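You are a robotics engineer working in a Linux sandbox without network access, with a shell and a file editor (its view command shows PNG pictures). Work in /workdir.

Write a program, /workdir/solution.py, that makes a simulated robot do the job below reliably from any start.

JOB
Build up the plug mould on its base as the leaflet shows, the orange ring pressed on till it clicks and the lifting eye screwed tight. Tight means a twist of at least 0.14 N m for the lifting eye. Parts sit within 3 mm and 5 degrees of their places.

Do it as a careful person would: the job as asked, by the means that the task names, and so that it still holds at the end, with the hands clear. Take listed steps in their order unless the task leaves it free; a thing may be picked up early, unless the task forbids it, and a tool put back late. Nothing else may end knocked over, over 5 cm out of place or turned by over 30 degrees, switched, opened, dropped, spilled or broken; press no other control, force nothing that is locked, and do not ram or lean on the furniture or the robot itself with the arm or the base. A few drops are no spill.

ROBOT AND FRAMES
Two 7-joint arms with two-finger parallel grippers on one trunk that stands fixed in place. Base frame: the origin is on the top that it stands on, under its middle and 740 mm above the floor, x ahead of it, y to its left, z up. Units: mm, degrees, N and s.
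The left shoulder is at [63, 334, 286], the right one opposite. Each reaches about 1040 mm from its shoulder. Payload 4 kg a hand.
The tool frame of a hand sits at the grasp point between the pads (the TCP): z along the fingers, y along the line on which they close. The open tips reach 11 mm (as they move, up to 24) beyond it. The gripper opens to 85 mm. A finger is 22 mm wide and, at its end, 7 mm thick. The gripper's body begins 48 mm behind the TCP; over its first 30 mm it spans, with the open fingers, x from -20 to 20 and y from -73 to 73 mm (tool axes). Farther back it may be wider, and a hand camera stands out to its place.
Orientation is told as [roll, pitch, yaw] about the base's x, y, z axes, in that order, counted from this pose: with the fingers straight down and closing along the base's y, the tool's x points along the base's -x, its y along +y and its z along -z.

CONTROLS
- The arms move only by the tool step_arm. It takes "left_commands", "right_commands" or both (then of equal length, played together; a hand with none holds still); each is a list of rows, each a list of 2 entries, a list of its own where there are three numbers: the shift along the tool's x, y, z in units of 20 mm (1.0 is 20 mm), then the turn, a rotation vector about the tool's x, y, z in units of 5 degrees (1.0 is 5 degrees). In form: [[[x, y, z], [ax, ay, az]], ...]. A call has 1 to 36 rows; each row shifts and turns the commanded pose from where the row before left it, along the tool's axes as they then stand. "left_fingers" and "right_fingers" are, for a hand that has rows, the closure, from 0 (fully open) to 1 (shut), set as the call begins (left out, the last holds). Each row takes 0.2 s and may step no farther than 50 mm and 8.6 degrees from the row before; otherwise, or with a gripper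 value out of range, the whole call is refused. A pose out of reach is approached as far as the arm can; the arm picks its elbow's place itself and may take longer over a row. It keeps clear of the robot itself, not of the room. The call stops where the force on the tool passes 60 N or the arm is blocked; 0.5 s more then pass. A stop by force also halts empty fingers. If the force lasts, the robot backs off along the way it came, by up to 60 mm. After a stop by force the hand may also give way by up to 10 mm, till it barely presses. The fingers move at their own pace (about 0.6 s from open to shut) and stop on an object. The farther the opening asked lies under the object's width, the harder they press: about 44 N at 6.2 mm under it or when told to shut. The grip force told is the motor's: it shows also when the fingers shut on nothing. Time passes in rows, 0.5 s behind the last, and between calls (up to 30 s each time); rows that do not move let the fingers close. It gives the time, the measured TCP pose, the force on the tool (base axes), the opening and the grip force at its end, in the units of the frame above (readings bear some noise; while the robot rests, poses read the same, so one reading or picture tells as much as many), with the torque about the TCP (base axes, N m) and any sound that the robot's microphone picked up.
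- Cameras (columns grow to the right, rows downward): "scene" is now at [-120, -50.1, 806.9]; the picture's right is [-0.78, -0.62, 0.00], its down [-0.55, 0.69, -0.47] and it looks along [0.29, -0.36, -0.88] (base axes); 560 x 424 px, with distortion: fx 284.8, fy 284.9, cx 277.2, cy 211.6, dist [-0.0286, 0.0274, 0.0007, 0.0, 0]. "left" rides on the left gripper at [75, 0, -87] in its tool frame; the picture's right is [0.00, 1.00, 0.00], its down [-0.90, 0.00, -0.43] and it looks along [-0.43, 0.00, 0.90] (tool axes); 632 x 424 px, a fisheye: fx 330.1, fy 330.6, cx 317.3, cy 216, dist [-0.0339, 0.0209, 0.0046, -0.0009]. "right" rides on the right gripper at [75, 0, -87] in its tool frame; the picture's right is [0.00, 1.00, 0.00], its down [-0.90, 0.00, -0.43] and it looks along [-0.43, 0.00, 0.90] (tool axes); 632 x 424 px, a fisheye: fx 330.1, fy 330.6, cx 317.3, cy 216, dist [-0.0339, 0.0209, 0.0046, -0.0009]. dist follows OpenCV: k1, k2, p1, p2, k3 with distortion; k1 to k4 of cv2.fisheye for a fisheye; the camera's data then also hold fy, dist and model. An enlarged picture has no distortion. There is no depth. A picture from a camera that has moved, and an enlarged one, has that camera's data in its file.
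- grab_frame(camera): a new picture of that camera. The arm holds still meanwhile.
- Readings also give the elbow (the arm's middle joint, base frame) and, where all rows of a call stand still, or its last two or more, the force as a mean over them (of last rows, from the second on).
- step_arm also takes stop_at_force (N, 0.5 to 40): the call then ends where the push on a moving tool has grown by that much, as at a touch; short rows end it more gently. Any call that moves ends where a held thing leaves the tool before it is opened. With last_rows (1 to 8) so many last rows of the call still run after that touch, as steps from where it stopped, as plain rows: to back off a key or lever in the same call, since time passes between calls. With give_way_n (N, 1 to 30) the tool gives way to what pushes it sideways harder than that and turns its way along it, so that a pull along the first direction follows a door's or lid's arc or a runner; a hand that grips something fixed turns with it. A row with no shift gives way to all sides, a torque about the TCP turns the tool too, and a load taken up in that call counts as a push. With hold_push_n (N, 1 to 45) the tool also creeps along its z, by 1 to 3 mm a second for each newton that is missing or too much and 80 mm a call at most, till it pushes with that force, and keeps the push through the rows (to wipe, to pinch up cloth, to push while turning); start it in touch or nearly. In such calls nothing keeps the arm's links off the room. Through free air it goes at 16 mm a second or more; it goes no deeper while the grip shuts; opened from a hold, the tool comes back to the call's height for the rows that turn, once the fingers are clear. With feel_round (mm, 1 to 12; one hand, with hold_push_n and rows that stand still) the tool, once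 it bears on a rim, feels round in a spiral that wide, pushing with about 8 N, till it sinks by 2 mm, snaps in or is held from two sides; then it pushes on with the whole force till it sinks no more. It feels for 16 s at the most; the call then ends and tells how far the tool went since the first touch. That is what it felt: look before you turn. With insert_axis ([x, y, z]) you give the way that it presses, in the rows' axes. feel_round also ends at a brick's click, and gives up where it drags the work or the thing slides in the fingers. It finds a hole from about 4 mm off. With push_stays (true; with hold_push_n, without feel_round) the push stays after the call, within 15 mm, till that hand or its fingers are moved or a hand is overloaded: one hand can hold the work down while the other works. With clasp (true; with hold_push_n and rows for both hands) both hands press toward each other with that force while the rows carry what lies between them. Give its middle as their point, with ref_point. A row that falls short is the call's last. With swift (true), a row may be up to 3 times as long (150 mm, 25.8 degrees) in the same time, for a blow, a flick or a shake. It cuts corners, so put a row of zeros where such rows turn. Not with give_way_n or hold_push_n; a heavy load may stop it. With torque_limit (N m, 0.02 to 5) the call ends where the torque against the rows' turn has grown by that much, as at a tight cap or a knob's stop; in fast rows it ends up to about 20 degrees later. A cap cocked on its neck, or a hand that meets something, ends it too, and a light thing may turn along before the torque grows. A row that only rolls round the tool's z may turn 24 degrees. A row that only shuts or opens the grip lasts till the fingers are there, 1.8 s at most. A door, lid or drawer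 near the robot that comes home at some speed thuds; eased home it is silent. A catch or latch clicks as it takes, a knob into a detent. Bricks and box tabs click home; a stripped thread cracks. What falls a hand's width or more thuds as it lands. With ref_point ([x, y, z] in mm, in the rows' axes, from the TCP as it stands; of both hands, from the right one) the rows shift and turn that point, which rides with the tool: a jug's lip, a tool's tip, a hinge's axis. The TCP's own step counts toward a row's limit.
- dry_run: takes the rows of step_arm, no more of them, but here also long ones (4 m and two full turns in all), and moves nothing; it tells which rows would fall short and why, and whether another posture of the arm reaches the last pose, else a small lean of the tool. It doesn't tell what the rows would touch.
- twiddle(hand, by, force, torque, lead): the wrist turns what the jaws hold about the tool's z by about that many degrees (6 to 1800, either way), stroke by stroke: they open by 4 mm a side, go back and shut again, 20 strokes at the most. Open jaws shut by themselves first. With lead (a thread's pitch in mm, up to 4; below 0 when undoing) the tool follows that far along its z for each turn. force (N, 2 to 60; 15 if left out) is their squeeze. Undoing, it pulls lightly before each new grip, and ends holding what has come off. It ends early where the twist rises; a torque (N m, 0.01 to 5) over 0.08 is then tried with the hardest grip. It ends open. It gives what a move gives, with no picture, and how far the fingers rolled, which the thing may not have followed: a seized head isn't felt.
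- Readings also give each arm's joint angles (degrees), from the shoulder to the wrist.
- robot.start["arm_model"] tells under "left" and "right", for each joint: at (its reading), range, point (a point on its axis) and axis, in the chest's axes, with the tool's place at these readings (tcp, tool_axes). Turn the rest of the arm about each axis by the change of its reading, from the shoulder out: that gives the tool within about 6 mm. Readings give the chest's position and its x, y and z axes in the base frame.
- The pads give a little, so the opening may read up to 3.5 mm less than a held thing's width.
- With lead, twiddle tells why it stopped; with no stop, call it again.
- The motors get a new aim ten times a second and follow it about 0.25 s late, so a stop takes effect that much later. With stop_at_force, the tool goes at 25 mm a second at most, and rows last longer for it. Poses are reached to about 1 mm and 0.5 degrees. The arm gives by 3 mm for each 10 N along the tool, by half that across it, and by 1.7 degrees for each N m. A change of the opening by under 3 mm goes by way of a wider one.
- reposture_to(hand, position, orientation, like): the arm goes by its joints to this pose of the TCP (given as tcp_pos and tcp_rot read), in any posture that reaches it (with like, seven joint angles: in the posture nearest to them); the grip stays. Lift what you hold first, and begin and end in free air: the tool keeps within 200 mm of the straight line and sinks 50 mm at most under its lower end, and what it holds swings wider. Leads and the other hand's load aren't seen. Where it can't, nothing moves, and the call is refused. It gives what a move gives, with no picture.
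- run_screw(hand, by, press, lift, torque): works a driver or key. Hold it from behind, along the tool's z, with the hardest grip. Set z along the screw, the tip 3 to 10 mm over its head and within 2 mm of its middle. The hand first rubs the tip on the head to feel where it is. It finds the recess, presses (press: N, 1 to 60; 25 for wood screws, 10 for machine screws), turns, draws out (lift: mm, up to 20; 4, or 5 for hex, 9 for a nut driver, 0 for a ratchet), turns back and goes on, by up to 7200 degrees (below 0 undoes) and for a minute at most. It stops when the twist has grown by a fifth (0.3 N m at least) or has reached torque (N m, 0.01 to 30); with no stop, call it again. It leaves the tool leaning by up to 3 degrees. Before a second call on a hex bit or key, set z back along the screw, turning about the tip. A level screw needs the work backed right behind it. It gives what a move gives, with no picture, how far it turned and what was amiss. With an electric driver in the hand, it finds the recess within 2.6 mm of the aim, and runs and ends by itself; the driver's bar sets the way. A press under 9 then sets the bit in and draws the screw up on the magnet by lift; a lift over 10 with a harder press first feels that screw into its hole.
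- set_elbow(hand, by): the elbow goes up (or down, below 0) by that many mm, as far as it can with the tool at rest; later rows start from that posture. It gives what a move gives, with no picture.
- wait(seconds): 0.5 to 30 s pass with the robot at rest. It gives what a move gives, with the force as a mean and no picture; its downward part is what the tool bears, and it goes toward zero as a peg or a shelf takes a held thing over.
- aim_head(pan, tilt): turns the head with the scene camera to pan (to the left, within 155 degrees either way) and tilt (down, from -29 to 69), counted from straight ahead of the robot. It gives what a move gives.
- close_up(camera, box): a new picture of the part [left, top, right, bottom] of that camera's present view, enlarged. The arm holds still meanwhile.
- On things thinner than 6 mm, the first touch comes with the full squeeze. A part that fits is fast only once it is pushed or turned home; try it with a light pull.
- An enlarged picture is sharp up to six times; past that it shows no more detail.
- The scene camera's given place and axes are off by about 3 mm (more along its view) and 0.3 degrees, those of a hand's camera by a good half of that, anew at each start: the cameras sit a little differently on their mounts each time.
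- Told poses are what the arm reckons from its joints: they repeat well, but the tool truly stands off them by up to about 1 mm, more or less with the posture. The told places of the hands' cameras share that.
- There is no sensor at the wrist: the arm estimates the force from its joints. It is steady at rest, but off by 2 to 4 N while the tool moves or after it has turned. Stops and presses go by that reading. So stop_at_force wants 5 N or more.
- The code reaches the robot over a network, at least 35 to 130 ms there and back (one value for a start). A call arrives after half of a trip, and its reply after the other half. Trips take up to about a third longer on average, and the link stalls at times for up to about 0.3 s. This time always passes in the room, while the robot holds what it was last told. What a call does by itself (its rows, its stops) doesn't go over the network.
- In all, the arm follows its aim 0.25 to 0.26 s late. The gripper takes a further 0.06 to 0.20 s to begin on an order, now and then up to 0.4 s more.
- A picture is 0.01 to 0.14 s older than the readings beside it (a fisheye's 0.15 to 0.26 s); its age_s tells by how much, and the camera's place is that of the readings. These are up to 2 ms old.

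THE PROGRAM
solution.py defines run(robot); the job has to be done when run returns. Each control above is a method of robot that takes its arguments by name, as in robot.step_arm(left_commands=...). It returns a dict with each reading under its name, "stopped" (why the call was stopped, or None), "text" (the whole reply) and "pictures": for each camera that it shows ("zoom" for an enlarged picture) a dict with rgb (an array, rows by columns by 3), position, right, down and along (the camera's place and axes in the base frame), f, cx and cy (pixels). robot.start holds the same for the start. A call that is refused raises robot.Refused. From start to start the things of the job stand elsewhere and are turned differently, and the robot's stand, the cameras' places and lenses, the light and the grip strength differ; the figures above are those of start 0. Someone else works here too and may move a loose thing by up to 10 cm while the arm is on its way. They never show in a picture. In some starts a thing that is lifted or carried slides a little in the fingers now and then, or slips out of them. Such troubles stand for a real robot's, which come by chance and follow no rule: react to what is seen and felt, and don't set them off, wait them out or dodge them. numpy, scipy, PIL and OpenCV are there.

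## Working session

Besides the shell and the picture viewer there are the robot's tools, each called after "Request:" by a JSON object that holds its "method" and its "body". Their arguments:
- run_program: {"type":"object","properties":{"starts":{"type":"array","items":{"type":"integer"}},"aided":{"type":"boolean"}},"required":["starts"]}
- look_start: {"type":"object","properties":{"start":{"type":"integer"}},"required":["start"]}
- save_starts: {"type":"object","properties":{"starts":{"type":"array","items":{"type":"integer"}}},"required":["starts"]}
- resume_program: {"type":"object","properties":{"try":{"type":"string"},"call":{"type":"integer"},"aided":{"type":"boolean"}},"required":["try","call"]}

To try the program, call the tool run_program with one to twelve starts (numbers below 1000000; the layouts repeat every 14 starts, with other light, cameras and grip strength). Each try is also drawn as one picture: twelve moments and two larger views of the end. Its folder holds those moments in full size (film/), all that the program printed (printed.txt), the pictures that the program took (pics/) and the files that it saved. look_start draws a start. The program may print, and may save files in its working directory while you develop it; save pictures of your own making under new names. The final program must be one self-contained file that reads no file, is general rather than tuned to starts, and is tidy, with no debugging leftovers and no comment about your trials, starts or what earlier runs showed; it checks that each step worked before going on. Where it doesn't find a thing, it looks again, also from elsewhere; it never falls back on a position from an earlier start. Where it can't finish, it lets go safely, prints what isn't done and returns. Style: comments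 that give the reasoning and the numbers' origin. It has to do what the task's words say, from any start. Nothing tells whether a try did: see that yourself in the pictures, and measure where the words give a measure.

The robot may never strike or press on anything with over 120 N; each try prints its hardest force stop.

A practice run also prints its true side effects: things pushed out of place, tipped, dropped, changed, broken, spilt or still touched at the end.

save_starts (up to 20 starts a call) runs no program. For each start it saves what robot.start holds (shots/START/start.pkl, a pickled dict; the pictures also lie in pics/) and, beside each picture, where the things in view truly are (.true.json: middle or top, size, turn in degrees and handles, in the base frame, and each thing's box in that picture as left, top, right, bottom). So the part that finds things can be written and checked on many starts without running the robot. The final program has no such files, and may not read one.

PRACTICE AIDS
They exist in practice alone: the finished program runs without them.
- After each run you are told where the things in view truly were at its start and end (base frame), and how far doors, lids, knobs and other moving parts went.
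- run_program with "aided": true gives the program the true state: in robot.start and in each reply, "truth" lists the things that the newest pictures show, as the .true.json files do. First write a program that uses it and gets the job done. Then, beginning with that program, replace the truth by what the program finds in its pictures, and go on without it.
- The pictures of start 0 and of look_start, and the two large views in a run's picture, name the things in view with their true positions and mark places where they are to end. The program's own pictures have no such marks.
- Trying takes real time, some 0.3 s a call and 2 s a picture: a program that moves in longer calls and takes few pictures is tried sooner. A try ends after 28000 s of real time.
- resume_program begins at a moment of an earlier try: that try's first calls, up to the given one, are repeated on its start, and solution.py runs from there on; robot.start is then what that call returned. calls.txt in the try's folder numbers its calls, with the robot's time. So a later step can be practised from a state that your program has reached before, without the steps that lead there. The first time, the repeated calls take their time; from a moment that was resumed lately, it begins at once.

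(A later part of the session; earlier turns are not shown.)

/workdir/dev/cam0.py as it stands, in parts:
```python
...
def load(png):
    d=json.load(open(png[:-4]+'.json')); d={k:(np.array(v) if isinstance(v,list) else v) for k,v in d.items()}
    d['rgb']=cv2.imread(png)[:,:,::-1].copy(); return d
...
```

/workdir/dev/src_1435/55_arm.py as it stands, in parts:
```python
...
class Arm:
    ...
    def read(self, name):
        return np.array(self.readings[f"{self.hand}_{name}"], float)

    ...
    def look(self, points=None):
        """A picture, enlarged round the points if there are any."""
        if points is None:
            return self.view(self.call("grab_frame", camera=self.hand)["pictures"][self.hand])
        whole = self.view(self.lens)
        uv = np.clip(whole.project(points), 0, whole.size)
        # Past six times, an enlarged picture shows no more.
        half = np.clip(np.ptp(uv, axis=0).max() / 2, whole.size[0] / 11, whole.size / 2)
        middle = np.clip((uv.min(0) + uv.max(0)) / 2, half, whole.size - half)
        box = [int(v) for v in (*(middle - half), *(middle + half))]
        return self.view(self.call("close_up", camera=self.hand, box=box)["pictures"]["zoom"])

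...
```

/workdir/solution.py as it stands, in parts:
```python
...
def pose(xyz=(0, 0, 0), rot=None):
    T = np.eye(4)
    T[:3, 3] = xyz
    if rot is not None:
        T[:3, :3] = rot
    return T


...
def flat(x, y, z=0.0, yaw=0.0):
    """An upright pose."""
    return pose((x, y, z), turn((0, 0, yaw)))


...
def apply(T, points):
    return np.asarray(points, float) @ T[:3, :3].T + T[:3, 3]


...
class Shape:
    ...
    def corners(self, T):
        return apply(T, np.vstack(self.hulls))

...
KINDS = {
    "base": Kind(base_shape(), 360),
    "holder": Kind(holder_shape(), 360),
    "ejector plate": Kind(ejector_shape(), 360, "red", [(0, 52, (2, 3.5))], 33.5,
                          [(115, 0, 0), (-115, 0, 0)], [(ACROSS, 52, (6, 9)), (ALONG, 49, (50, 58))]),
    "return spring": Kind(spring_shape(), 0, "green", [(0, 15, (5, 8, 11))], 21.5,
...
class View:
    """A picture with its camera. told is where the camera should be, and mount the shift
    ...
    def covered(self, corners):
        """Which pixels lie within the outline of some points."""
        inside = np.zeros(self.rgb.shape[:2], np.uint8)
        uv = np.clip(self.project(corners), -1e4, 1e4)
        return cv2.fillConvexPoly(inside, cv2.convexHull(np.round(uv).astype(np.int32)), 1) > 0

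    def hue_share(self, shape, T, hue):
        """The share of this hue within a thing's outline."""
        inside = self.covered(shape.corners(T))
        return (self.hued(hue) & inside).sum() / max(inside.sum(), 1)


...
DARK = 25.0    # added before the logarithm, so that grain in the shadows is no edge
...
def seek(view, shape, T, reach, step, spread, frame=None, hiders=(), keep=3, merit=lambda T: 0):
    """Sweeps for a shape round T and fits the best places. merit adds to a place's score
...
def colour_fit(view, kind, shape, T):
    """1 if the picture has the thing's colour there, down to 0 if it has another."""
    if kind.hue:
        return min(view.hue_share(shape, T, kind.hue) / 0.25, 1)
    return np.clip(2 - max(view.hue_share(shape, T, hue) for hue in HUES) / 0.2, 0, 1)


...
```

```bash
cd /workdir; ls runs/033_start53 runs/033_start53/pics | head -30; ls runs/033_start53/pics/*.png | wc -l; awk '{printf "%s:%s:%s ", $1,$2,substr($4,1,6)} NR%10==0{print ""}' runs/033_start53/calls.txt | sed -n '24,42p'; echo; awk '{printf "%s:%s:%s ", $1,$2,substr($4,1,6)} NR%10==0{print ""}' runs/033_start57/calls.txt | sed -n '20,36p'
```

```text
runs/033_start53:
calls.txt
film
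film.png
pics
printed.txt
solution.py

runs/033_start53/pics:
000_left.json
000_left.png
000_right.json
000_right.png
000_scene.json
000_scene.png
004_zoom.json
004_zoom.png
005_right.json
005_right.png
006_zoom.json
006_zoom.png
007_zoom.json
007_zoom.png
009_zoom.json
009_zoom.png
010_zoom.json
010_zoom.png
012_zoom.json
012_zoom.png
013_zoom.json
156
231:425.3:step_a 232:427.7:step_a 233:428.0:dry_ru 234:434.1:step_a 235:434.2:close_ 236:434.5:close_ 237:436.9:step_a 238:439.5:step_a 239:439.6:close_ 240:440.0:close_ 
241:441.7:step_a 242:443.3:step_a 243:444.9:step_a 244:445.1:close_ 245:447.8:step_a 246:453.4:repost 247:455.5:repost 248:455.6:dry_ru 249:457.4:step_a 250:457.5:close_ 
251:458.9:step_a 252:461.1:step_a 253:462.9:step_a 254:465.2:step_a 255:465.4:dry_ru 256:471.6:step_a 257:471.8:close_ 258:472.2:close_ 259:475.0:step_a 260:478.4:step_a 
261:478.5:close_ 262:481.1:step_a 263:482.8:step_a 264:483.9:step_a 265:485.1:step_a 266:485.3:close_ 267:488.4:step_a 268:491.9:repost 269:499.0:repost 270:499.1:dry_ru 
271:500.9:step_a 272:501.0:close_ 273:502.9:step_a 274:504.7:step_a 275:506.1:step_a 276:508.8:step_a 277:509.1:dry_ru 278:515.7:step_a 279:515.8:close_ 280:516.3:close_ 
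281:519.0:step_a 282:522.4:step_a 283:522.5:close_ 284:524.2:step_a 285:525.6:step_a 286:527.3:step_a 287:527.4:close_ 288:529.9:step_a 289:539.7:repost 290:539.8:dry_ru 
291:541.8:step_a 292:541.9:close_ 293:543.4:step_a 294:545.0:step_a 295:546.7:step_a 296:549.5:step_a 297:549.8:dry_ru 298:556.0:step_a 299:556.1:close_ 300:556.7:close_ 
301:560.1:step_a 302:562.5:step_a 303:562.6:close_ 304:565.2:step_a 305:567.6:step_a 306:569.4:step_a 307:570.6:step_a 308:572.1:step_a 309:572.3:dry_ru 310:578.5:step_a 
311:579.5:step_a 312:579.7:close_ 313:581.0:step_a 314:582.3:step_a 315:583.2:step_a 316:585.2:step_a 317:585.6:dry_ru 318:591.6:step_a 319:592.6:step_a 320:592.7:close_ 
321:594.3:step_a 322:595.5:step_a 323:596.5:step_a 324:598.4:step_a 325:599.4:step_a 326:599.7:dry_ru 327:606.5:step_a 328:606.6:close_ 329:608.0:step_a 330:609.8:step_a 
331:611.1:step_a 332:612.5:step_a 333:614.1:step_a 334:615.7:step_a 335:619.7:repost 336:624.0:repost 337:624.1:dry_ru 338:626.1:step_a 339:626.3:close_ 340:627.7:step_a 
341:628.7:step_a 342:630.0:step_a 343:631.2:step_a 344:633.0:step_a 345:637.8:repost 346:643.7:repost 347:643.9:dry_ru 348:645.9:step_a 349:646.0:close_ 350:647.4:step_a 
351:648.9:step_a 352:650.3:step_a 353:652.3:step_a 354:664.6:repost 355:665.8:step_a 356:665.9:dry_ru 357:667.9:step_a 358:668.1:close_ 359:669.6:step_a 360:671.7:step_a 
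361:672.9:step_a 362:675.2:step_a 363:682.4:repost 364:690.9:repost 365:692.3:step_a 366:692.4:dry_ru 367:694.4:step_a 368:694.5:close_ 369:696.1:step_a 370:697.4:step_a 
371:698.6:step_a 372:700.4:step_a 373:709.5:repost 374:716.0:repost 375:717.5:step_a 376:717.5:dry_ru 377:719.8:step_a 378:719.9:close_ 379:721.4:step_a 380:723.3:step_a 
381:724.5:step_a 382:726.3:step_a 383:733.3:repost 384:740.9:repost 385:742.3:step_a 386:742.4:dry_ru 387:744.4:step_a 388:744.5:close_ 389:746.1:step_a 390:747.8:step_a 
391:749.2:step_a 392:752.0:step_a 393:752.3:dry_ru 394:758.7:step_a 395:758.8:close_ 396:759.4:close_ 397:762.4:step_a 398:764.8:step_a 399:764.9:close_ 400:767.1:step_a 
401:768.5:step_a 402:770.4:step_a 403:770.7:dry_ru 404:777.1:step_a 405:778.1:step_a 406:778.2:close_ 407:779.7:step_a 408:781.3:step_a 409:783.1:step_a 410:784.5:step_a 
411:785.5:step_a 412:787.0:step_a 413:788.8:step_a 414:797.6:repost 415:801.9:repost 416:803.4:step_a 417:803.5:dry_ru 418:805.5:step_a 419:805.6:close_ 420:807.1:step_a 

191:382.8:dry_ru 192:389.0:step_a 193:389.1:close_ 194:389.6:close_ 195:391.9:step_a 196:395.2:step_a 197:395.3:close_ 198:397.2:step_a 199:398.6:step_a 200:400.2:step_a 
201:400.3:close_ 202:402.8:step_a 203:405.9:repost 204:411.4:repost 205:411.5:dry_ru 206:413.2:step_a 207:414.2:step_a 208:414.3:close_ 209:416.2:step_a 210:417.8:step_a 
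211:419.1:step_a 212:421.3:step_a 213:421.6:dry_ru 214:427.8:step_a 215:427.9:close_ 216:428.3:close_ 217:430.8:step_a 218:434.1:step_a 219:434.2:close_ 220:435.9:step_a 
221:437.3:step_a 222:438.9:step_a 223:439.0:close_ 224:442.0:step_a 225:447.2:repost 226:447.3:dry_ru 227:449.1:step_a 228:449.2:close_ 229:451.0:step_a 230:453.0:step_a 
231:454.4:step_a 232:456.8:step_a 233:457.1:dry_ru 234:463.5:step_a 235:463.5:close_ 236:463.9:close_ 237:466.2:step_a 238:468.8:step_a 239:468.9:close_ 240:470.3:step_a 
241:471.9:step_a 242:473.5:step_a 243:473.6:close_ 244:476.4:step_a 245:484.5:repost 246:484.6:dry_ru 247:486.4:step_a 248:486.5:close_ 249:487.8:step_a 250:489.8:step_a 
251:491.2:step_a 252:493.8:step_a 253:494.0:dry_ru 254:500.0:step_a 255:500.1:close_ 256:500.6:close_ 257:503.1:step_a 258:505.7:step_a 259:505.8:close_ 260:507.4:step_a 
261:509.0:step_a 262:510.6:step_a 263:510.7:close_ 264:513.4:step_a 265:518.9:repost 266:521.1:repost 267:521.2:dry_ru 268:523.0:step_a 269:523.0:close_ 270:525.6:step_a 
271:529.4:repost 272:529.5:close_ 273:542.0:close_ 274:553.4:repost 275:553.5:close_ 276:563.4:repost 277:563.4:dry_ru 278:565.2:step_a 279:565.3:close_ 280:567.7:step_a 
281:571.5:repost 282:571.6:close_ 283:584.0:close_ 284:602.3:repost 285:602.4:close_ 286:616.5:repost 287:616.6:dry_ru 288:618.4:step_a 289:618.5:close_ 290:621.4:step_a 
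291:625.2:repost 292:625.3:close_ 293:643.3:close_ 294:659.0:repost 295:659.1:close_ 296:674.5:repost 297:674.6:dry_ru 298:676.4:step_a 299:676.5:close_ 300:679.2:step_a 
301:683.0:repost 302:683.1:close_ 303:700.0:close_ 304:715.9:repost 305:716.0:close_ 306:728.1:repost 307:728.2:dry_ru 308:730.0:step_a 309:730.0:close_ 310:732.9:step_a 
311:736.7:repost 312:736.7:close_ 313:755.9:close_ 314:774.0:repost 315:774.1:close_ 316:786.9:repost 317:786.9:dry_ru 318:788.7:step_a 319:788.8:close_ 320:791.6:step_a 
321:795.4:repost 322:795.5:close_ 323:812.2:close_ 324:829.6:repost 325:829.7:close_ 326:842.2:repost 327:842.3:dry_ru 328:844.1:step_a 329:844.2:close_ 330:847.0:step_a 
331:850.8:repost 332:850.9:close_ 333:868.1:close_ 334:885.8:repost 335:885.9:close_ 336:899.8:repost 337:899.9:dry_ru 338:901.6:step_a 339:901.7:close_ 340:904.4:step_a 
341:905.4:step_a 342:909.2:repost 343:909.3:close_ 344:929.2:close_ 345:946.1:repost 346:946.2:close_ 347:958.1:repost 348:958.2:dry_ru 349:960.0:step_a 350:960.1:close_ 
351:962.8:step_a 352:966.6:repost 353:966.7:close_ 354:984.7:close_ 355:995.1:repost 356:995.1:close_ 357:1005.2:repost 358:1005.3:dry_ru 359:1007.1:step_a 360:1007.2:close_ 
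```

View /workdir/runs/033_start53/film.png

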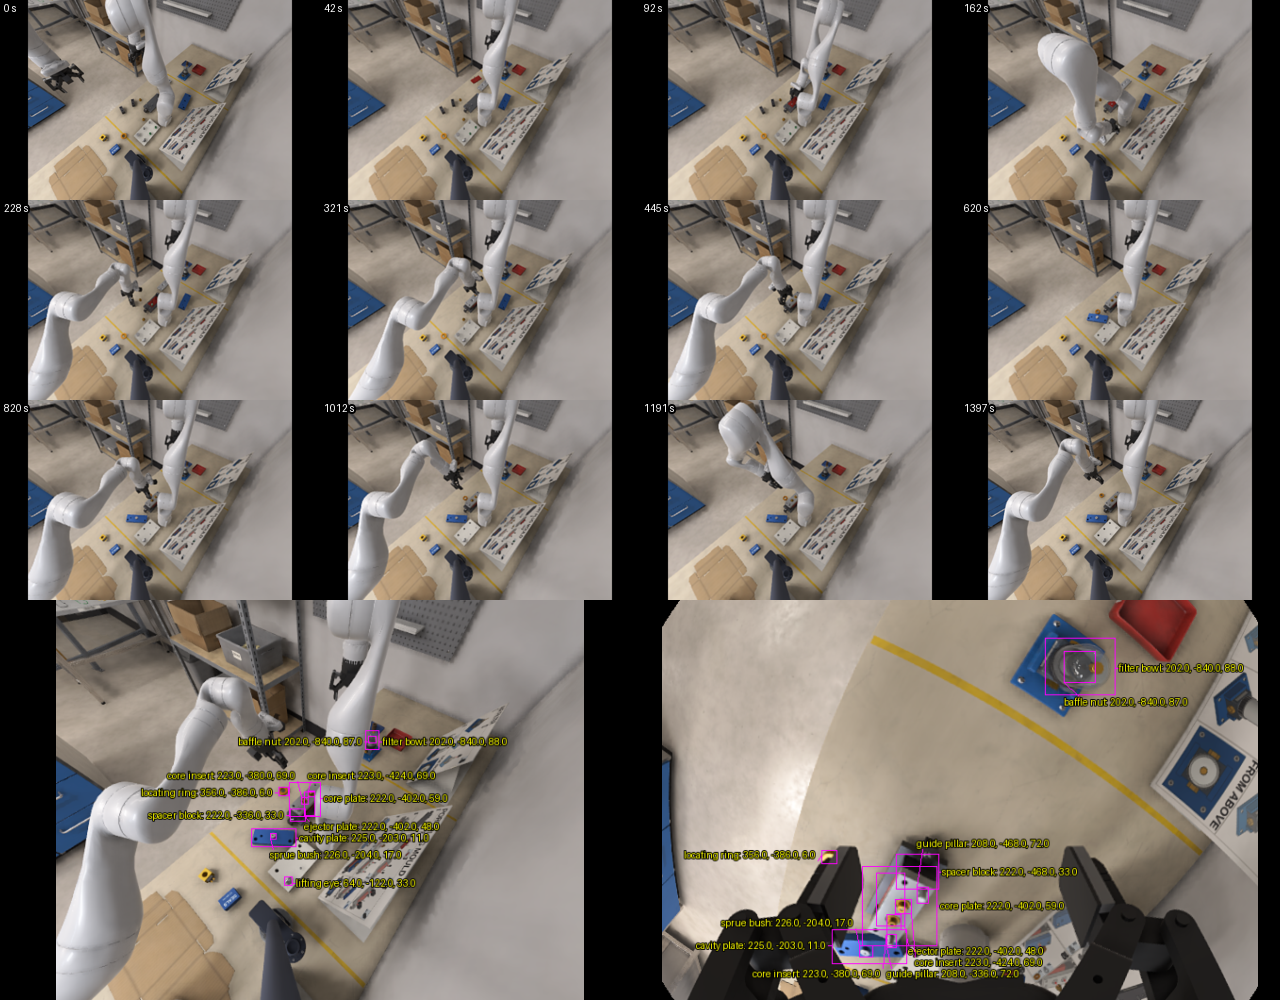

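View /workdir/runs/033_start57/film.png

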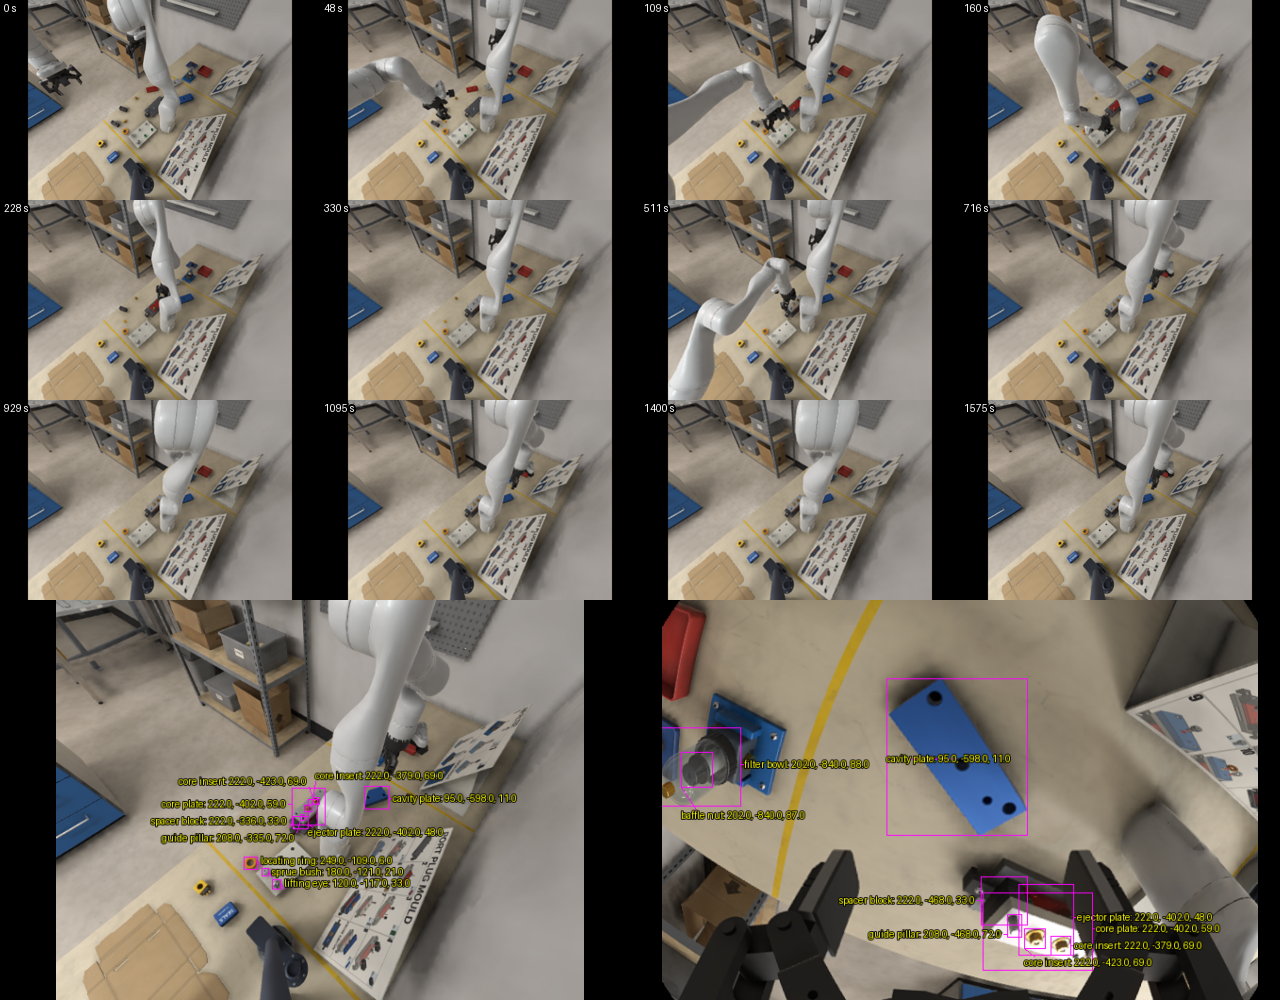

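```bash
cd /workdir && python3 - <<'E'
import cv2,glob,numpy as np
def sheet(run,nums,out):
    ims=[]
    for n in nums:
        f=glob.glob(f'runs/{run}/pics/{n:03d}_*.png')
        if not f: print('none',n); continue
        im=cv2.imread(f[0]); s=420/max(im.shape[:2]); im=cv2.resize(im,None,fx=s,fy=s,interpolation=cv2.INTER_AREA)
        c=np.zeros((420,420,3),np.uint8); c[:im.shape[0],:im.shape[1]]=im; cv2.putText(c,str(n),(5,25),0,0.9,(0,255,255),2); ims.append(c)
    while len(ims)%4: ims.append(np.zeros_like(ims[0]))
    cv2.imwrite(out,np.vstack([np.hstack(ims[i:i+4]) for i in range(0,len(ims),4)]))
sheet('033_start53',[287,292,299,300,303,312,320,328,339,349,358,388],'/tmp/s53.png')
sheet('033_start57',[269,272,273,275,279,289,299,339],'/tmp/s57.png')
E
ls runs/033_start57/pics | sed -n '1,400p' | grep png | tr '\n' ' ' | cut -c1-1500
```

```text
none 287
none 292
none 299
none 303
none 339
none 349
none 358
none 388
none 269
none 272
none 275
none 279
none 289
none 299
000_left.png 000_right.png 000_scene.png 004_zoom.png 005_right.png 006_zoom.png 007_zoom.png 009_zoom.png 010_zoom.png 012_zoom.png 013_zoom.png 014_zoom.png 015_zoom.png 017_zoom.png 021_zoom.png 022_left.png 023_zoom.png 025_zoom.png 026_zoom.png 030_right.png 031_zoom.png 036_zoom.png 045_zoom.png 046_zoom.png 050_zoom.png 055_zoom.png 063_zoom.png 073_zoom.png 074_zoom.png 078_zoom.png 083_zoom.png 091_zoom.png 099_zoom.png 100_zoom.png 104_zoom.png 105_zoom.png 111_zoom.png 116_zoom.png 122_zoom.png 131_zoom.png 132_zoom.png 136_zoom.png 141_zoom.png 148_zoom.png 156_zoom.png 157_zoom.png 161_zoom.png 166_zoom.png 173_zoom.png 181_zoom.png 182_zoom.png 185_zoom.png 190_zoom.png 197_zoom.png 208_zoom.png 210_zoom.png 211_zoom.png 213_zoom.png 220_zoom.png 228_zoom.png 229_zoom.png 232_zoom.png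 236_zoom.png 244_zoom.png 251_zoom.png 252_zoom.png 256_zoom.png 260_zoom.png 265_zoom.png 273_zoom.png 274_zoom.png 277_zoom.png 281_zoom.png 287_zoom.png 294_zoom.png 295_zoom.png 298_zoom.png 303_zoom.png 309_zoom.png 312_zoom.png 313_zoom.png 316_zoom.png 320_zoom.png 324_zoom.png 325_zoom.png 328_zoom.png 332_zoom.png 335_zoom.png 336_zoom.png 339_zoom.png 343_zoom.png 347_zoom.png 348_zoom.png 351_zoom.png 355_zoom.png 358_zoom.png 359_zoom.png 362_zoom.png 366_zoom.png 369_zoom.png 370_zoom.png 373_zoom.png 377_zoom.png 380_zoom.png 381_zoom.png 384_zoom.png 388_zoom.png 392_zoom.png 393_zoom.png 396_zoom.png 400_zoom.png 403_zoom.png 404_zoom.png 407_zoom.png 411_zoom.png 4
```

View /tmp/s53.png

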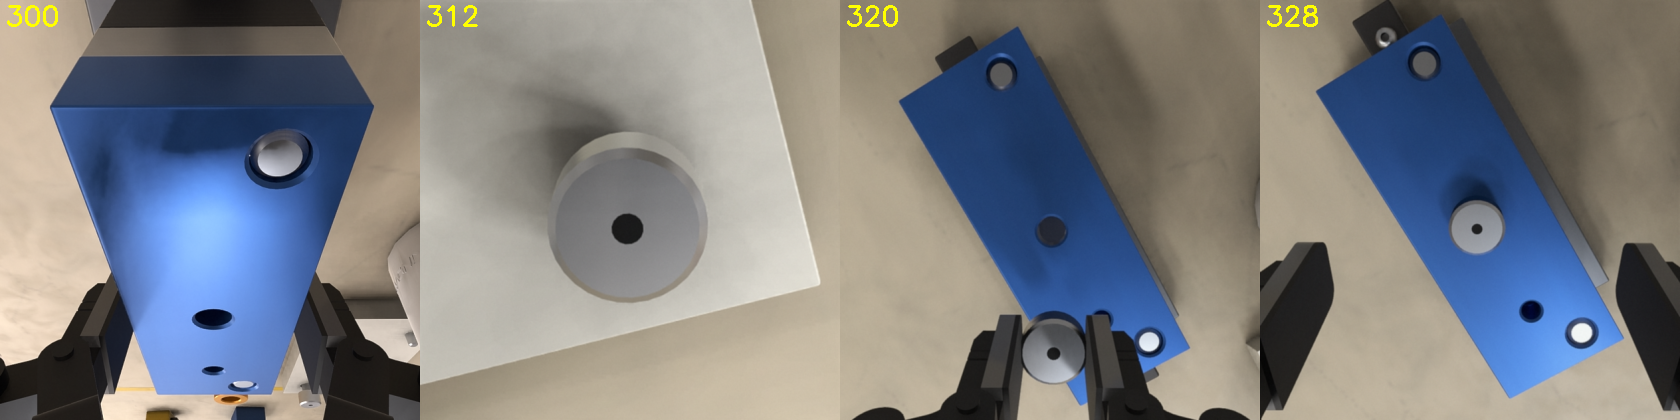

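View /tmp/s57.png

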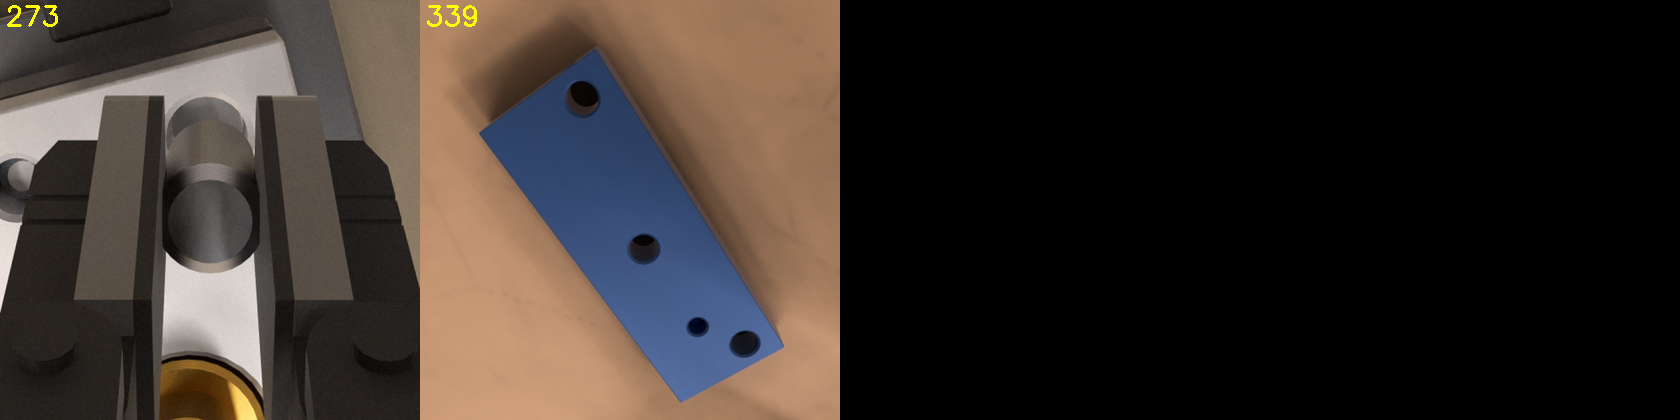

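```bash
cd /workdir && cat > dev/picmap.py <<'E'
import cv2,glob,numpy as np,os
def picmap(run):
    calls=[int(l.split()[0]) for l in open(f'/workdir/runs/{run}/calls.txt') if l.split()[3] in('close_up','grab_frame')]
    pics=[f for f in sorted(glob.glob(f'/workdir/runs/{run}/pics/*.png'),key=lambda f:int(os.path.basename(f).split('_')[0])) if not os.path.basename(f).startswith('000')]
    assert len(calls)==len(pics),(len(calls),len(pics))
    return dict(zip(calls,pics))
def sheet(run,nums,out):
    ims=[]; m=picmap(run)
    for n in nums:
        if n not in m: print('none',n); continue
        im=cv2.imread(m[n]); s=420/max(im.shape[:2]); im=cv2.resize(im,None,fx=s,fy=s,interpolation=cv2.INTER_AREA)
        c=np.zeros((420,420,3),np.uint8); c[:im.shape[0],:im.shape[1]]=im; cv2.putText(c,'%d %s'%(n,os.path.basename(m[n])[:3]),(5,25),0,0.9,(0,255,255),2); ims.append(c)
    while len(ims)%4: ims.append(np.zeros_like(ims[0]))
    cv2.imwrite(out,np.vstack([np.hstack(ims[i:i+4]) for i in range(0,len(ims),4)]))
E
python3 - <<'E'
exec(open('/workdir/dev/picmap.py').read())
sheet('033_start53',[287,292,299,300,303,312,320,328,339,349,358,388],'/tmp/s53.png')
sheet('033_start57',[269,272,273,275,279,289,299,339],'/tmp/s57.png')
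E
```

```text
(no output)
```

View /tmp/s53.png

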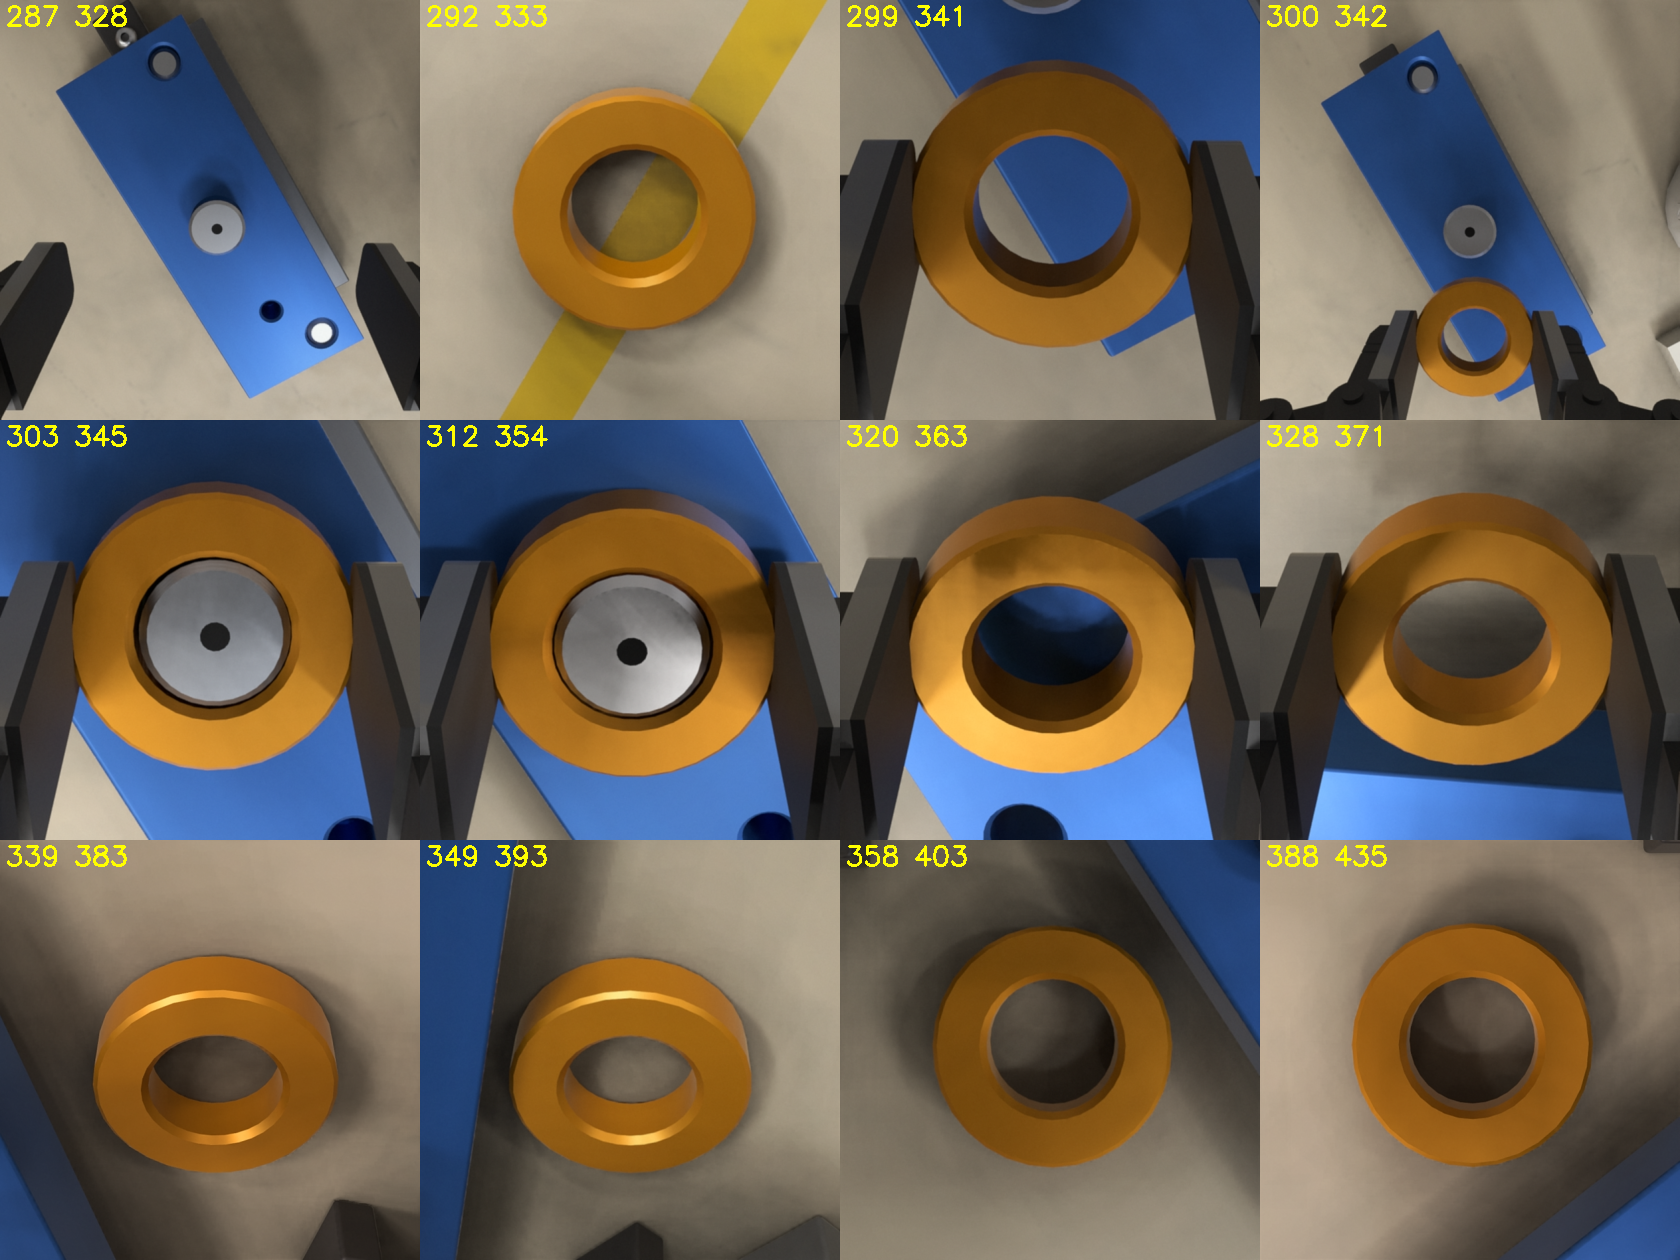

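View /tmp/s57.png

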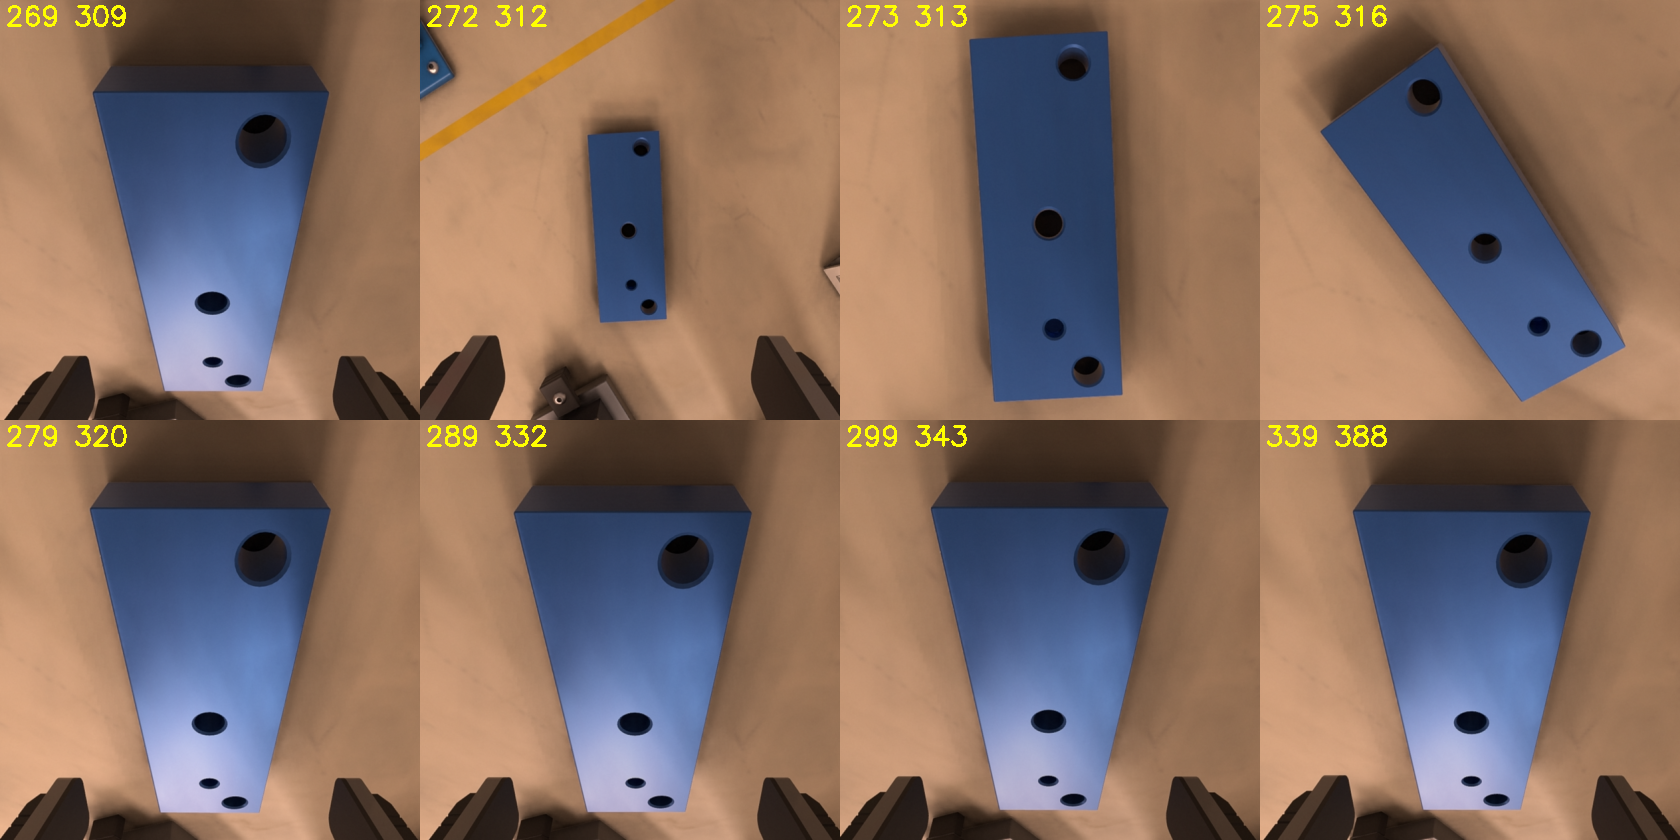

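```bash
cd /workdir && cat src/30_view.py | sed -n 1,164p; cat runs/033_start57/pics/309_zoom.json | head -50
```

```text
# ---------------------------------------------------------------- pictures

class View:
    """A picture with its camera. told is where the camera should be, and mount the shift
    and the turn by which it truly stands off that."""

    def __init__(self, picture, told, mount=(0,) * 6):
        self.rgb = np.ascontiguousarray(picture["rgb"]).astype(np.float32)
        self.camera = told @ pose(mount[:3], turn(mount[3:]))
        self.focal = np.array([picture["f"], picture.get("fy", picture["f"])], float)
        self.centre = np.array([picture["cx"], picture["cy"]], float)
        self.fisheye = picture["dist"] if picture.get("model") == "fisheye" else None
        self.size = np.array(self.rgb.shape[1::-1])
        self.hiders = []
        self.blank = np.zeros(self.rgb.shape[:2], np.float32)  # 1 where edges do not count
        self._slopes = {}

    def pixels(self, local):
        """Pixel places of points given in the camera's own frame."""
        xy = local[..., :2] / np.maximum(local[..., 2:], 1e-3)
        if self.fisheye is not None:
            k = self.fisheye
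            radius = np.maximum(norm(xy), 1e-9)[..., None]
            angle = np.arctan(radius)
            s = angle ** 2
            xy = xy * angle * (1 + s * (k[0] + s * (k[1] + s * (k[2] + s * k[3])))) / radius
        return xy * self.focal + self.centre

    def project(self, points):
        return self.pixels(apply(inverse(self.camera), points))

    def contains(self, uv, border=3):
        return ((uv > border) & (uv < self.size - 1 - border)).all(-1)

    def rays(self, uv):
        """The directions in which pixels look; a fisheye's only roughly."""
        xy = (np.asarray(uv, float) - self.centre) / self.focal
        if self.fisheye is not None:
            xy = unit(xy) * np.tan(np.minimum(norm(xy) * (1 + 0.02 * norm(xy) ** 2), 1.0))[:, None]
        return unit(np.column_stack([xy, np.ones(len(xy))])) @ self.camera[:3, :3].T

    def scale(self, point):
        """Pixels per mm at a point."""
        local = apply(inverse(self.camera), point)
        return self.focal[0] / max(local[2] if self.fisheye is None else norm(local), 1.0)

    def hidden(self, points, hiders=(), margin=0.4):
        eye = self.camera[:3, 3]
        hidden = np.zeros(len(points), bool)
        for shape, T in [*self.hiders, *hiders]:
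            back = inverse(T)
            hidden |= shape.hides(apply(back, points), apply(back, eye), margin)
        return hidden

    def edges(self, shape, T, hiders=()):
        """The visible edge points of a shape at T: their numbers in its outline, their
        places in its own frame, their pixels, their normals and their weights."""
        to_camera = inverse(self.camera) @ T
        eye = inverse(to_camera)[:3, 3]
        points, tangents, weights = shape.outline(eye)
        uv = self.pixels(apply(to_camera, points))
        along = self.pixels(apply(to_camera, points + 0.01 * tangents)) - uv
        length = norm(along) / (0.01 * self.scale(T[:3, 3]))
        keep = np.flatnonzero(shape.shows(points, eye) & self.contains(uv) & (weights > 0.05)
                              & ~self.hidden(apply(T, points), hiders, -0.12) & (length > 0.15)
                              & (sample(self.blank, uv) < 0.5))
        normals = unit(along[keep])[:, ::-1] * (1, -1)
        return keep, points[keep], uv[keep], normals, weights[keep] * np.minimum(2 * length[keep], 1)

    def slopes(self, blur):
        blur = max(0.8, round(blur * 2) / 2)
        if blur not in self._slopes:
            self._slopes[blur] = edge_field(self.rgb, blur)
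        return self._slopes[blur]

    def crossings(self, uv, normals, reach, blur=1.0, keep=5):
        """The clearest edges across each normal within reach pixels: offsets and clarity."""
        offsets = np.arange(-np.ceil(reach) - 4, np.ceil(reach) + 4.1, 0.5, dtype=np.float32)
        across = uv[:, None] + offsets[:, None] * normals[:, None]
        along = normals[:, None, ::-1] * (1, -1)
        profile = np.log(sum(sample(self.rgb, across + s * along) for s in (-1.5, 0, 1.5)) / 3 + DARK)
        profile = cv2.GaussianBlur(profile, (int(12 * blur) | 1, 1), 2 * blur)
        slope = np.sqrt((np.gradient(profile, 0.5, axis=1) ** 2).mean(2)) * blur
        before, mid, after = slope[:, 6:-8], slope[:, 7:-7], slope[:, 8:-6]
        peak = np.where((mid > before) & (mid >= after), mid, 0)
        place = offsets[7:-7] + 0.25 * (before - after) / np.minimum(before - 2 * mid + after, -1e-9)
        best = np.argsort(-peak, axis=1)[:, :keep]
        peak, place = np.take_along_axis(peak, best, 1), np.take_along_axis(place, best, 1)
        level = self.slopes(1.0)[1]
        return np.where(peak > 0, place, 0), peak ** 2 / (peak ** 2 + 2 * level ** 2)

    def hued(self, hue):
        """Which pixels are of a hue, by the logarithms of red and of blue over green."""
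        image = np.log(cv2.GaussianBlur(self.rgb, (0, 0), 0.8) + DARK)
        tint = image[..., 0] - image[..., 1] + 1j * (image[..., 2] - image[..., 1])
        return (np.abs(tint) > 0.42) & (np.abs(wrap(np.angle(tint, deg=True) - HUES[hue])) < 33)

    def silhouette(self, hue, gap):
        """The same view with only the patches of a hue in it, closed over gaps (in pixels)."""
        disc = cv2.getStructuringElement(cv2.MORPH_ELLIPSE, (int(gap) | 1,) * 2)
        patches = cv2.morphologyEx(np.uint8(self.hued(hue) & (self.blank < 0.5)), cv2.MORPH_CLOSE, disc)
        for outline in cv2.findContours(patches, cv2.RETR_EXTERNAL, cv2.CHAIN_APPROX_SIMPLE)[0]:
            cv2.fillConvexPoly(patches, cv2.convexHull(outline), 1)
        view = copy.copy(self)
        view.rgb, view._slopes = np.float32([(120, 120, 120), (20, 120, 40)])[patches], {}
        return view

    def without(self, things):
        """The same view with known things taken out: all their edges, and the whole of their
        small pieces, which shine and mirror."""
        view = copy.copy(self)
        view.hiders, blank = [*self.hiders, *things], np.zeros(self.rgb.shape[:2], np.uint8)
        for shape, T in things:
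            scale = self.scale(T[:3, 3])
            _, _, uv, normals, _ = self.edges(shape, T)
            along = 0.9 * shape.spacing * scale * normals[:, ::-1] * (1, -1)
            cv2.polylines(blank, np.int32(np.stack([uv - along, uv + along], 1)), False, 1, int(2 * scale) + 1)
            for hull in shape.hulls:
                if np.ptp(hull[:, :2], axis=0).max() < 36:
                    blank |= self.covered(apply(T, hull))
        view.blank = np.float32(blank)
        return view

    def covered(self, corners):
        """Which pixels lie within the outline of some points."""
        inside = np.zeros(self.rgb.shape[:2], np.uint8)
        uv = np.clip(self.project(corners), -1e4, 1e4)
        return cv2.fillConvexPoly(inside, cv2.convexHull(np.round(uv).astype(np.int32)), 1) > 0

    def hue_share(self, shape, T, hue):
        """The share of this hue within a thing's outline."""
        inside = self.covered(shape.corners(T))
        return (self.hued(hue) & inside).sum() / max(inside.sum(), 1)


HUES = {"red": 0, "yellow": -68, "green": -152, "blue": 140}  # directions of their tints
DARK = 25.0    # added before the logarithm, so that grain in the shadows is no edge
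FAINT = 0.008  # the slope of log brightness that marks on the bench reach


def edge_field(rgb, blur, usable=np.s_[::4, ::4]):
    """Per pixel, how clear an edge is (0 to 1) times the cosine and sine of twice its
    direction; and the slope that grain alone reaches. Contrast counts relative to
    brightness, so the light matters little."""
    image = np.log(cv2.GaussianBlur(rgb, (0, 0), blur) + DARK)
    dx, dy = (cv2.Sobel(image, cv2.CV_32F, i, 1 - i) * blur / 8 for i in (1, 0))
    cos, sin = (dx * dx - dy * dy).mean(2), (2 * dx * dy).mean(2)
    power = np.hypot(cos, sin)
    level = max(FAINT, 3 * float(np.sqrt(np.percentile(power[usable], 40))))
    gain = 1 / (np.sqrt(power + 1e-12) * np.sqrt(power + 4 * level ** 2))
    return np.dstack([cos * gain, sin * gain]), level


def sample(image, uv):
    """Values of an image at pixel places of any shape."""
    flat_uv = np.asarray(uv, np.float32).reshape(-1, 2)
    width = 1024  # cv2.remap takes no more than 32767 rows or columns
    padded = np.vstack([flat_uv, np.zeros((-len(flat_uv) % width or width * (not len(flat_uv)), 2),
                                          np.float32)]).reshape(-1, width, 2)
    values = cv2.remap(image, padded, None, cv2.INTER_LINEAR, borderMode=cv2.BORDER_REPLICATE)
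    values = values.reshape(-1, *image.shape[2:])[:len(flat_uv)]
    return values.reshape(*np.shape(uv)[:-1], *image.shape[2:])


{"position": [45.8, -692.9, 117.1], "right": [-0.8902, 0.4557, -0.001], "down": [0.3016, 0.5908, 0.7483], "along": [0.3416, 0.6658, -0.6635], "f": 511.1, "cx": 321.6, "cy": 454.4, "age_s": 0.25}
```

```bash
cd /workdir && cat > /tmp/c57.py <<'E'
exec(open('/workdir/solution.py').read())
exec(open('/workdir/dev/picmap.py').read())
import json
m=picmap('033_start57'); kind=KINDS['cavity plate']
for n in (269,279,273,275,289):
    j=json.load(open(m[n][:-3]+'json')); j['rgb']=cv2.imread(m[n])[:,:,::-1]
    R=np.column_stack([j['right'],j['down'],j['along']]); u,_,vt=np.linalg.svd(R)
    v=View(j,pose(j['position'],u@vt))
    T0=flat(95,-598,0,63)
    T,score=seek(v,kind.shape,T0,(5,5,0,0,0,4),(1.3,1.3,1,1,1,2),(5,5,1.2,.25,.25,4),pose(apply(T0,kind.middle)),())
    ins=v.covered(kind.shape.corners(T))
    im=np.log(cv2.GaussianBlur(v.rgb,(0,0),.8)+DARK); tint=im[...,0]-im[...,1]+1j*(im[...,2]-im[...,1])
    print(n,'edges %.2f colour %.2f share %.3f'%(score,colour_fit(v,kind,kind.shape,T),v.hue_share(kind.shape,T,'blue')),'mag',np.percentile(np.abs(tint[ins]),[10,50,75,90]).round(2),'ang',np.percentile(np.angle(tint[ins],deg=True),[10,50,90]).round(),'bench',np.median(tint[~ins].real).round(2),np.median(tint[~ins].imag).round(2))
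E
ulimit -v 1800000; timeout 200 python3 /tmp/c57.py; grep -n "hued\|hue_share\|colour_fit\|silhouette" src/*.py | cut -c1-150; ls runs/029_start24/views.pkl runs/02[5-9]*/views.pkl | wc -l
```

```text
269 edges 0.97 colour 0.03 share 0.009 mag [0.11 0.37 0.4  0.41] ang [ 56. 121. 125.] bench 0.23 -0.21
279 edges 0.97 colour 0.11 share 0.027 mag [0.12 0.37 0.41 0.41] ang [ 53. 122. 126.] bench 0.23 -0.21
273 edges 0.96 colour 1.00 share 0.818 mag [0.41 0.43 0.43 0.44] ang [124. 127. 129.] bench 0.24 -0.23
275 edges 0.96 colour 0.55 share 0.138 mag [0.26 0.41 0.42 0.42] ang [108. 124. 127.] bench 0.24 -0.22
289 edges 0.97 colour 0.03 share 0.008 mag [0.11 0.36 0.4  0.41] ang [ 57. 121. 125.] bench 0.23 -0.21
src/30_view.py:92:    def hued(self, hue):
src/30_view.py:98:    def silhouette(self, hue, gap):
src/30_view.py:101:        patches = cv2.morphologyEx(np.uint8(self.hued(hue) & (self.blank < 0.5)), cv2.MORPH_CLOSE, disc)
src/30_view.py:130:    def hue_share(self, shape, T, hue):
src/30_view.py:133:        return (self.hued(hue) & inside).sum() / max(inside.sum(), 1)
src/70_find.py:26:def colour_fit(view, kind, shape, T):
src/70_find.py:29:        return min(view.hue_share(shape, T, kind.hue) / 0.25, 1)
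src/70_find.py:30:    return np.clip(2 - max(view.hue_share(shape, T, hue) for hue in HUES) / 0.2, 0, 1)
src/70_find.py:35:    count, _, stats, middles = cv2.connectedComponentsWithStats(view.hued(kind.hue).astype(np.uint8))
src/70_find.py:59:            found.append((score * colour_fit(view, kind, shape, T), T))
src/70_find.py:73:    it is turned, so only its silhouette is kept."""
src/70_find.py:74:    return view.silhouette(kind.hue, 6 * view.scale(spot)) if kind.rough >= 1 else view
src/70_find.py:90:    return np.average(matches, 0, balanced) * share * colour_fit(view, kind, shape, T)
src/70_find.py:171:    return T, score * colour_fit(view, kind, shape, T)
src/70_find.py:279:                fits = [(T, score * (1 + sum(close.hue_share(part.shape, T @ place, part.kind.hue)
53
```

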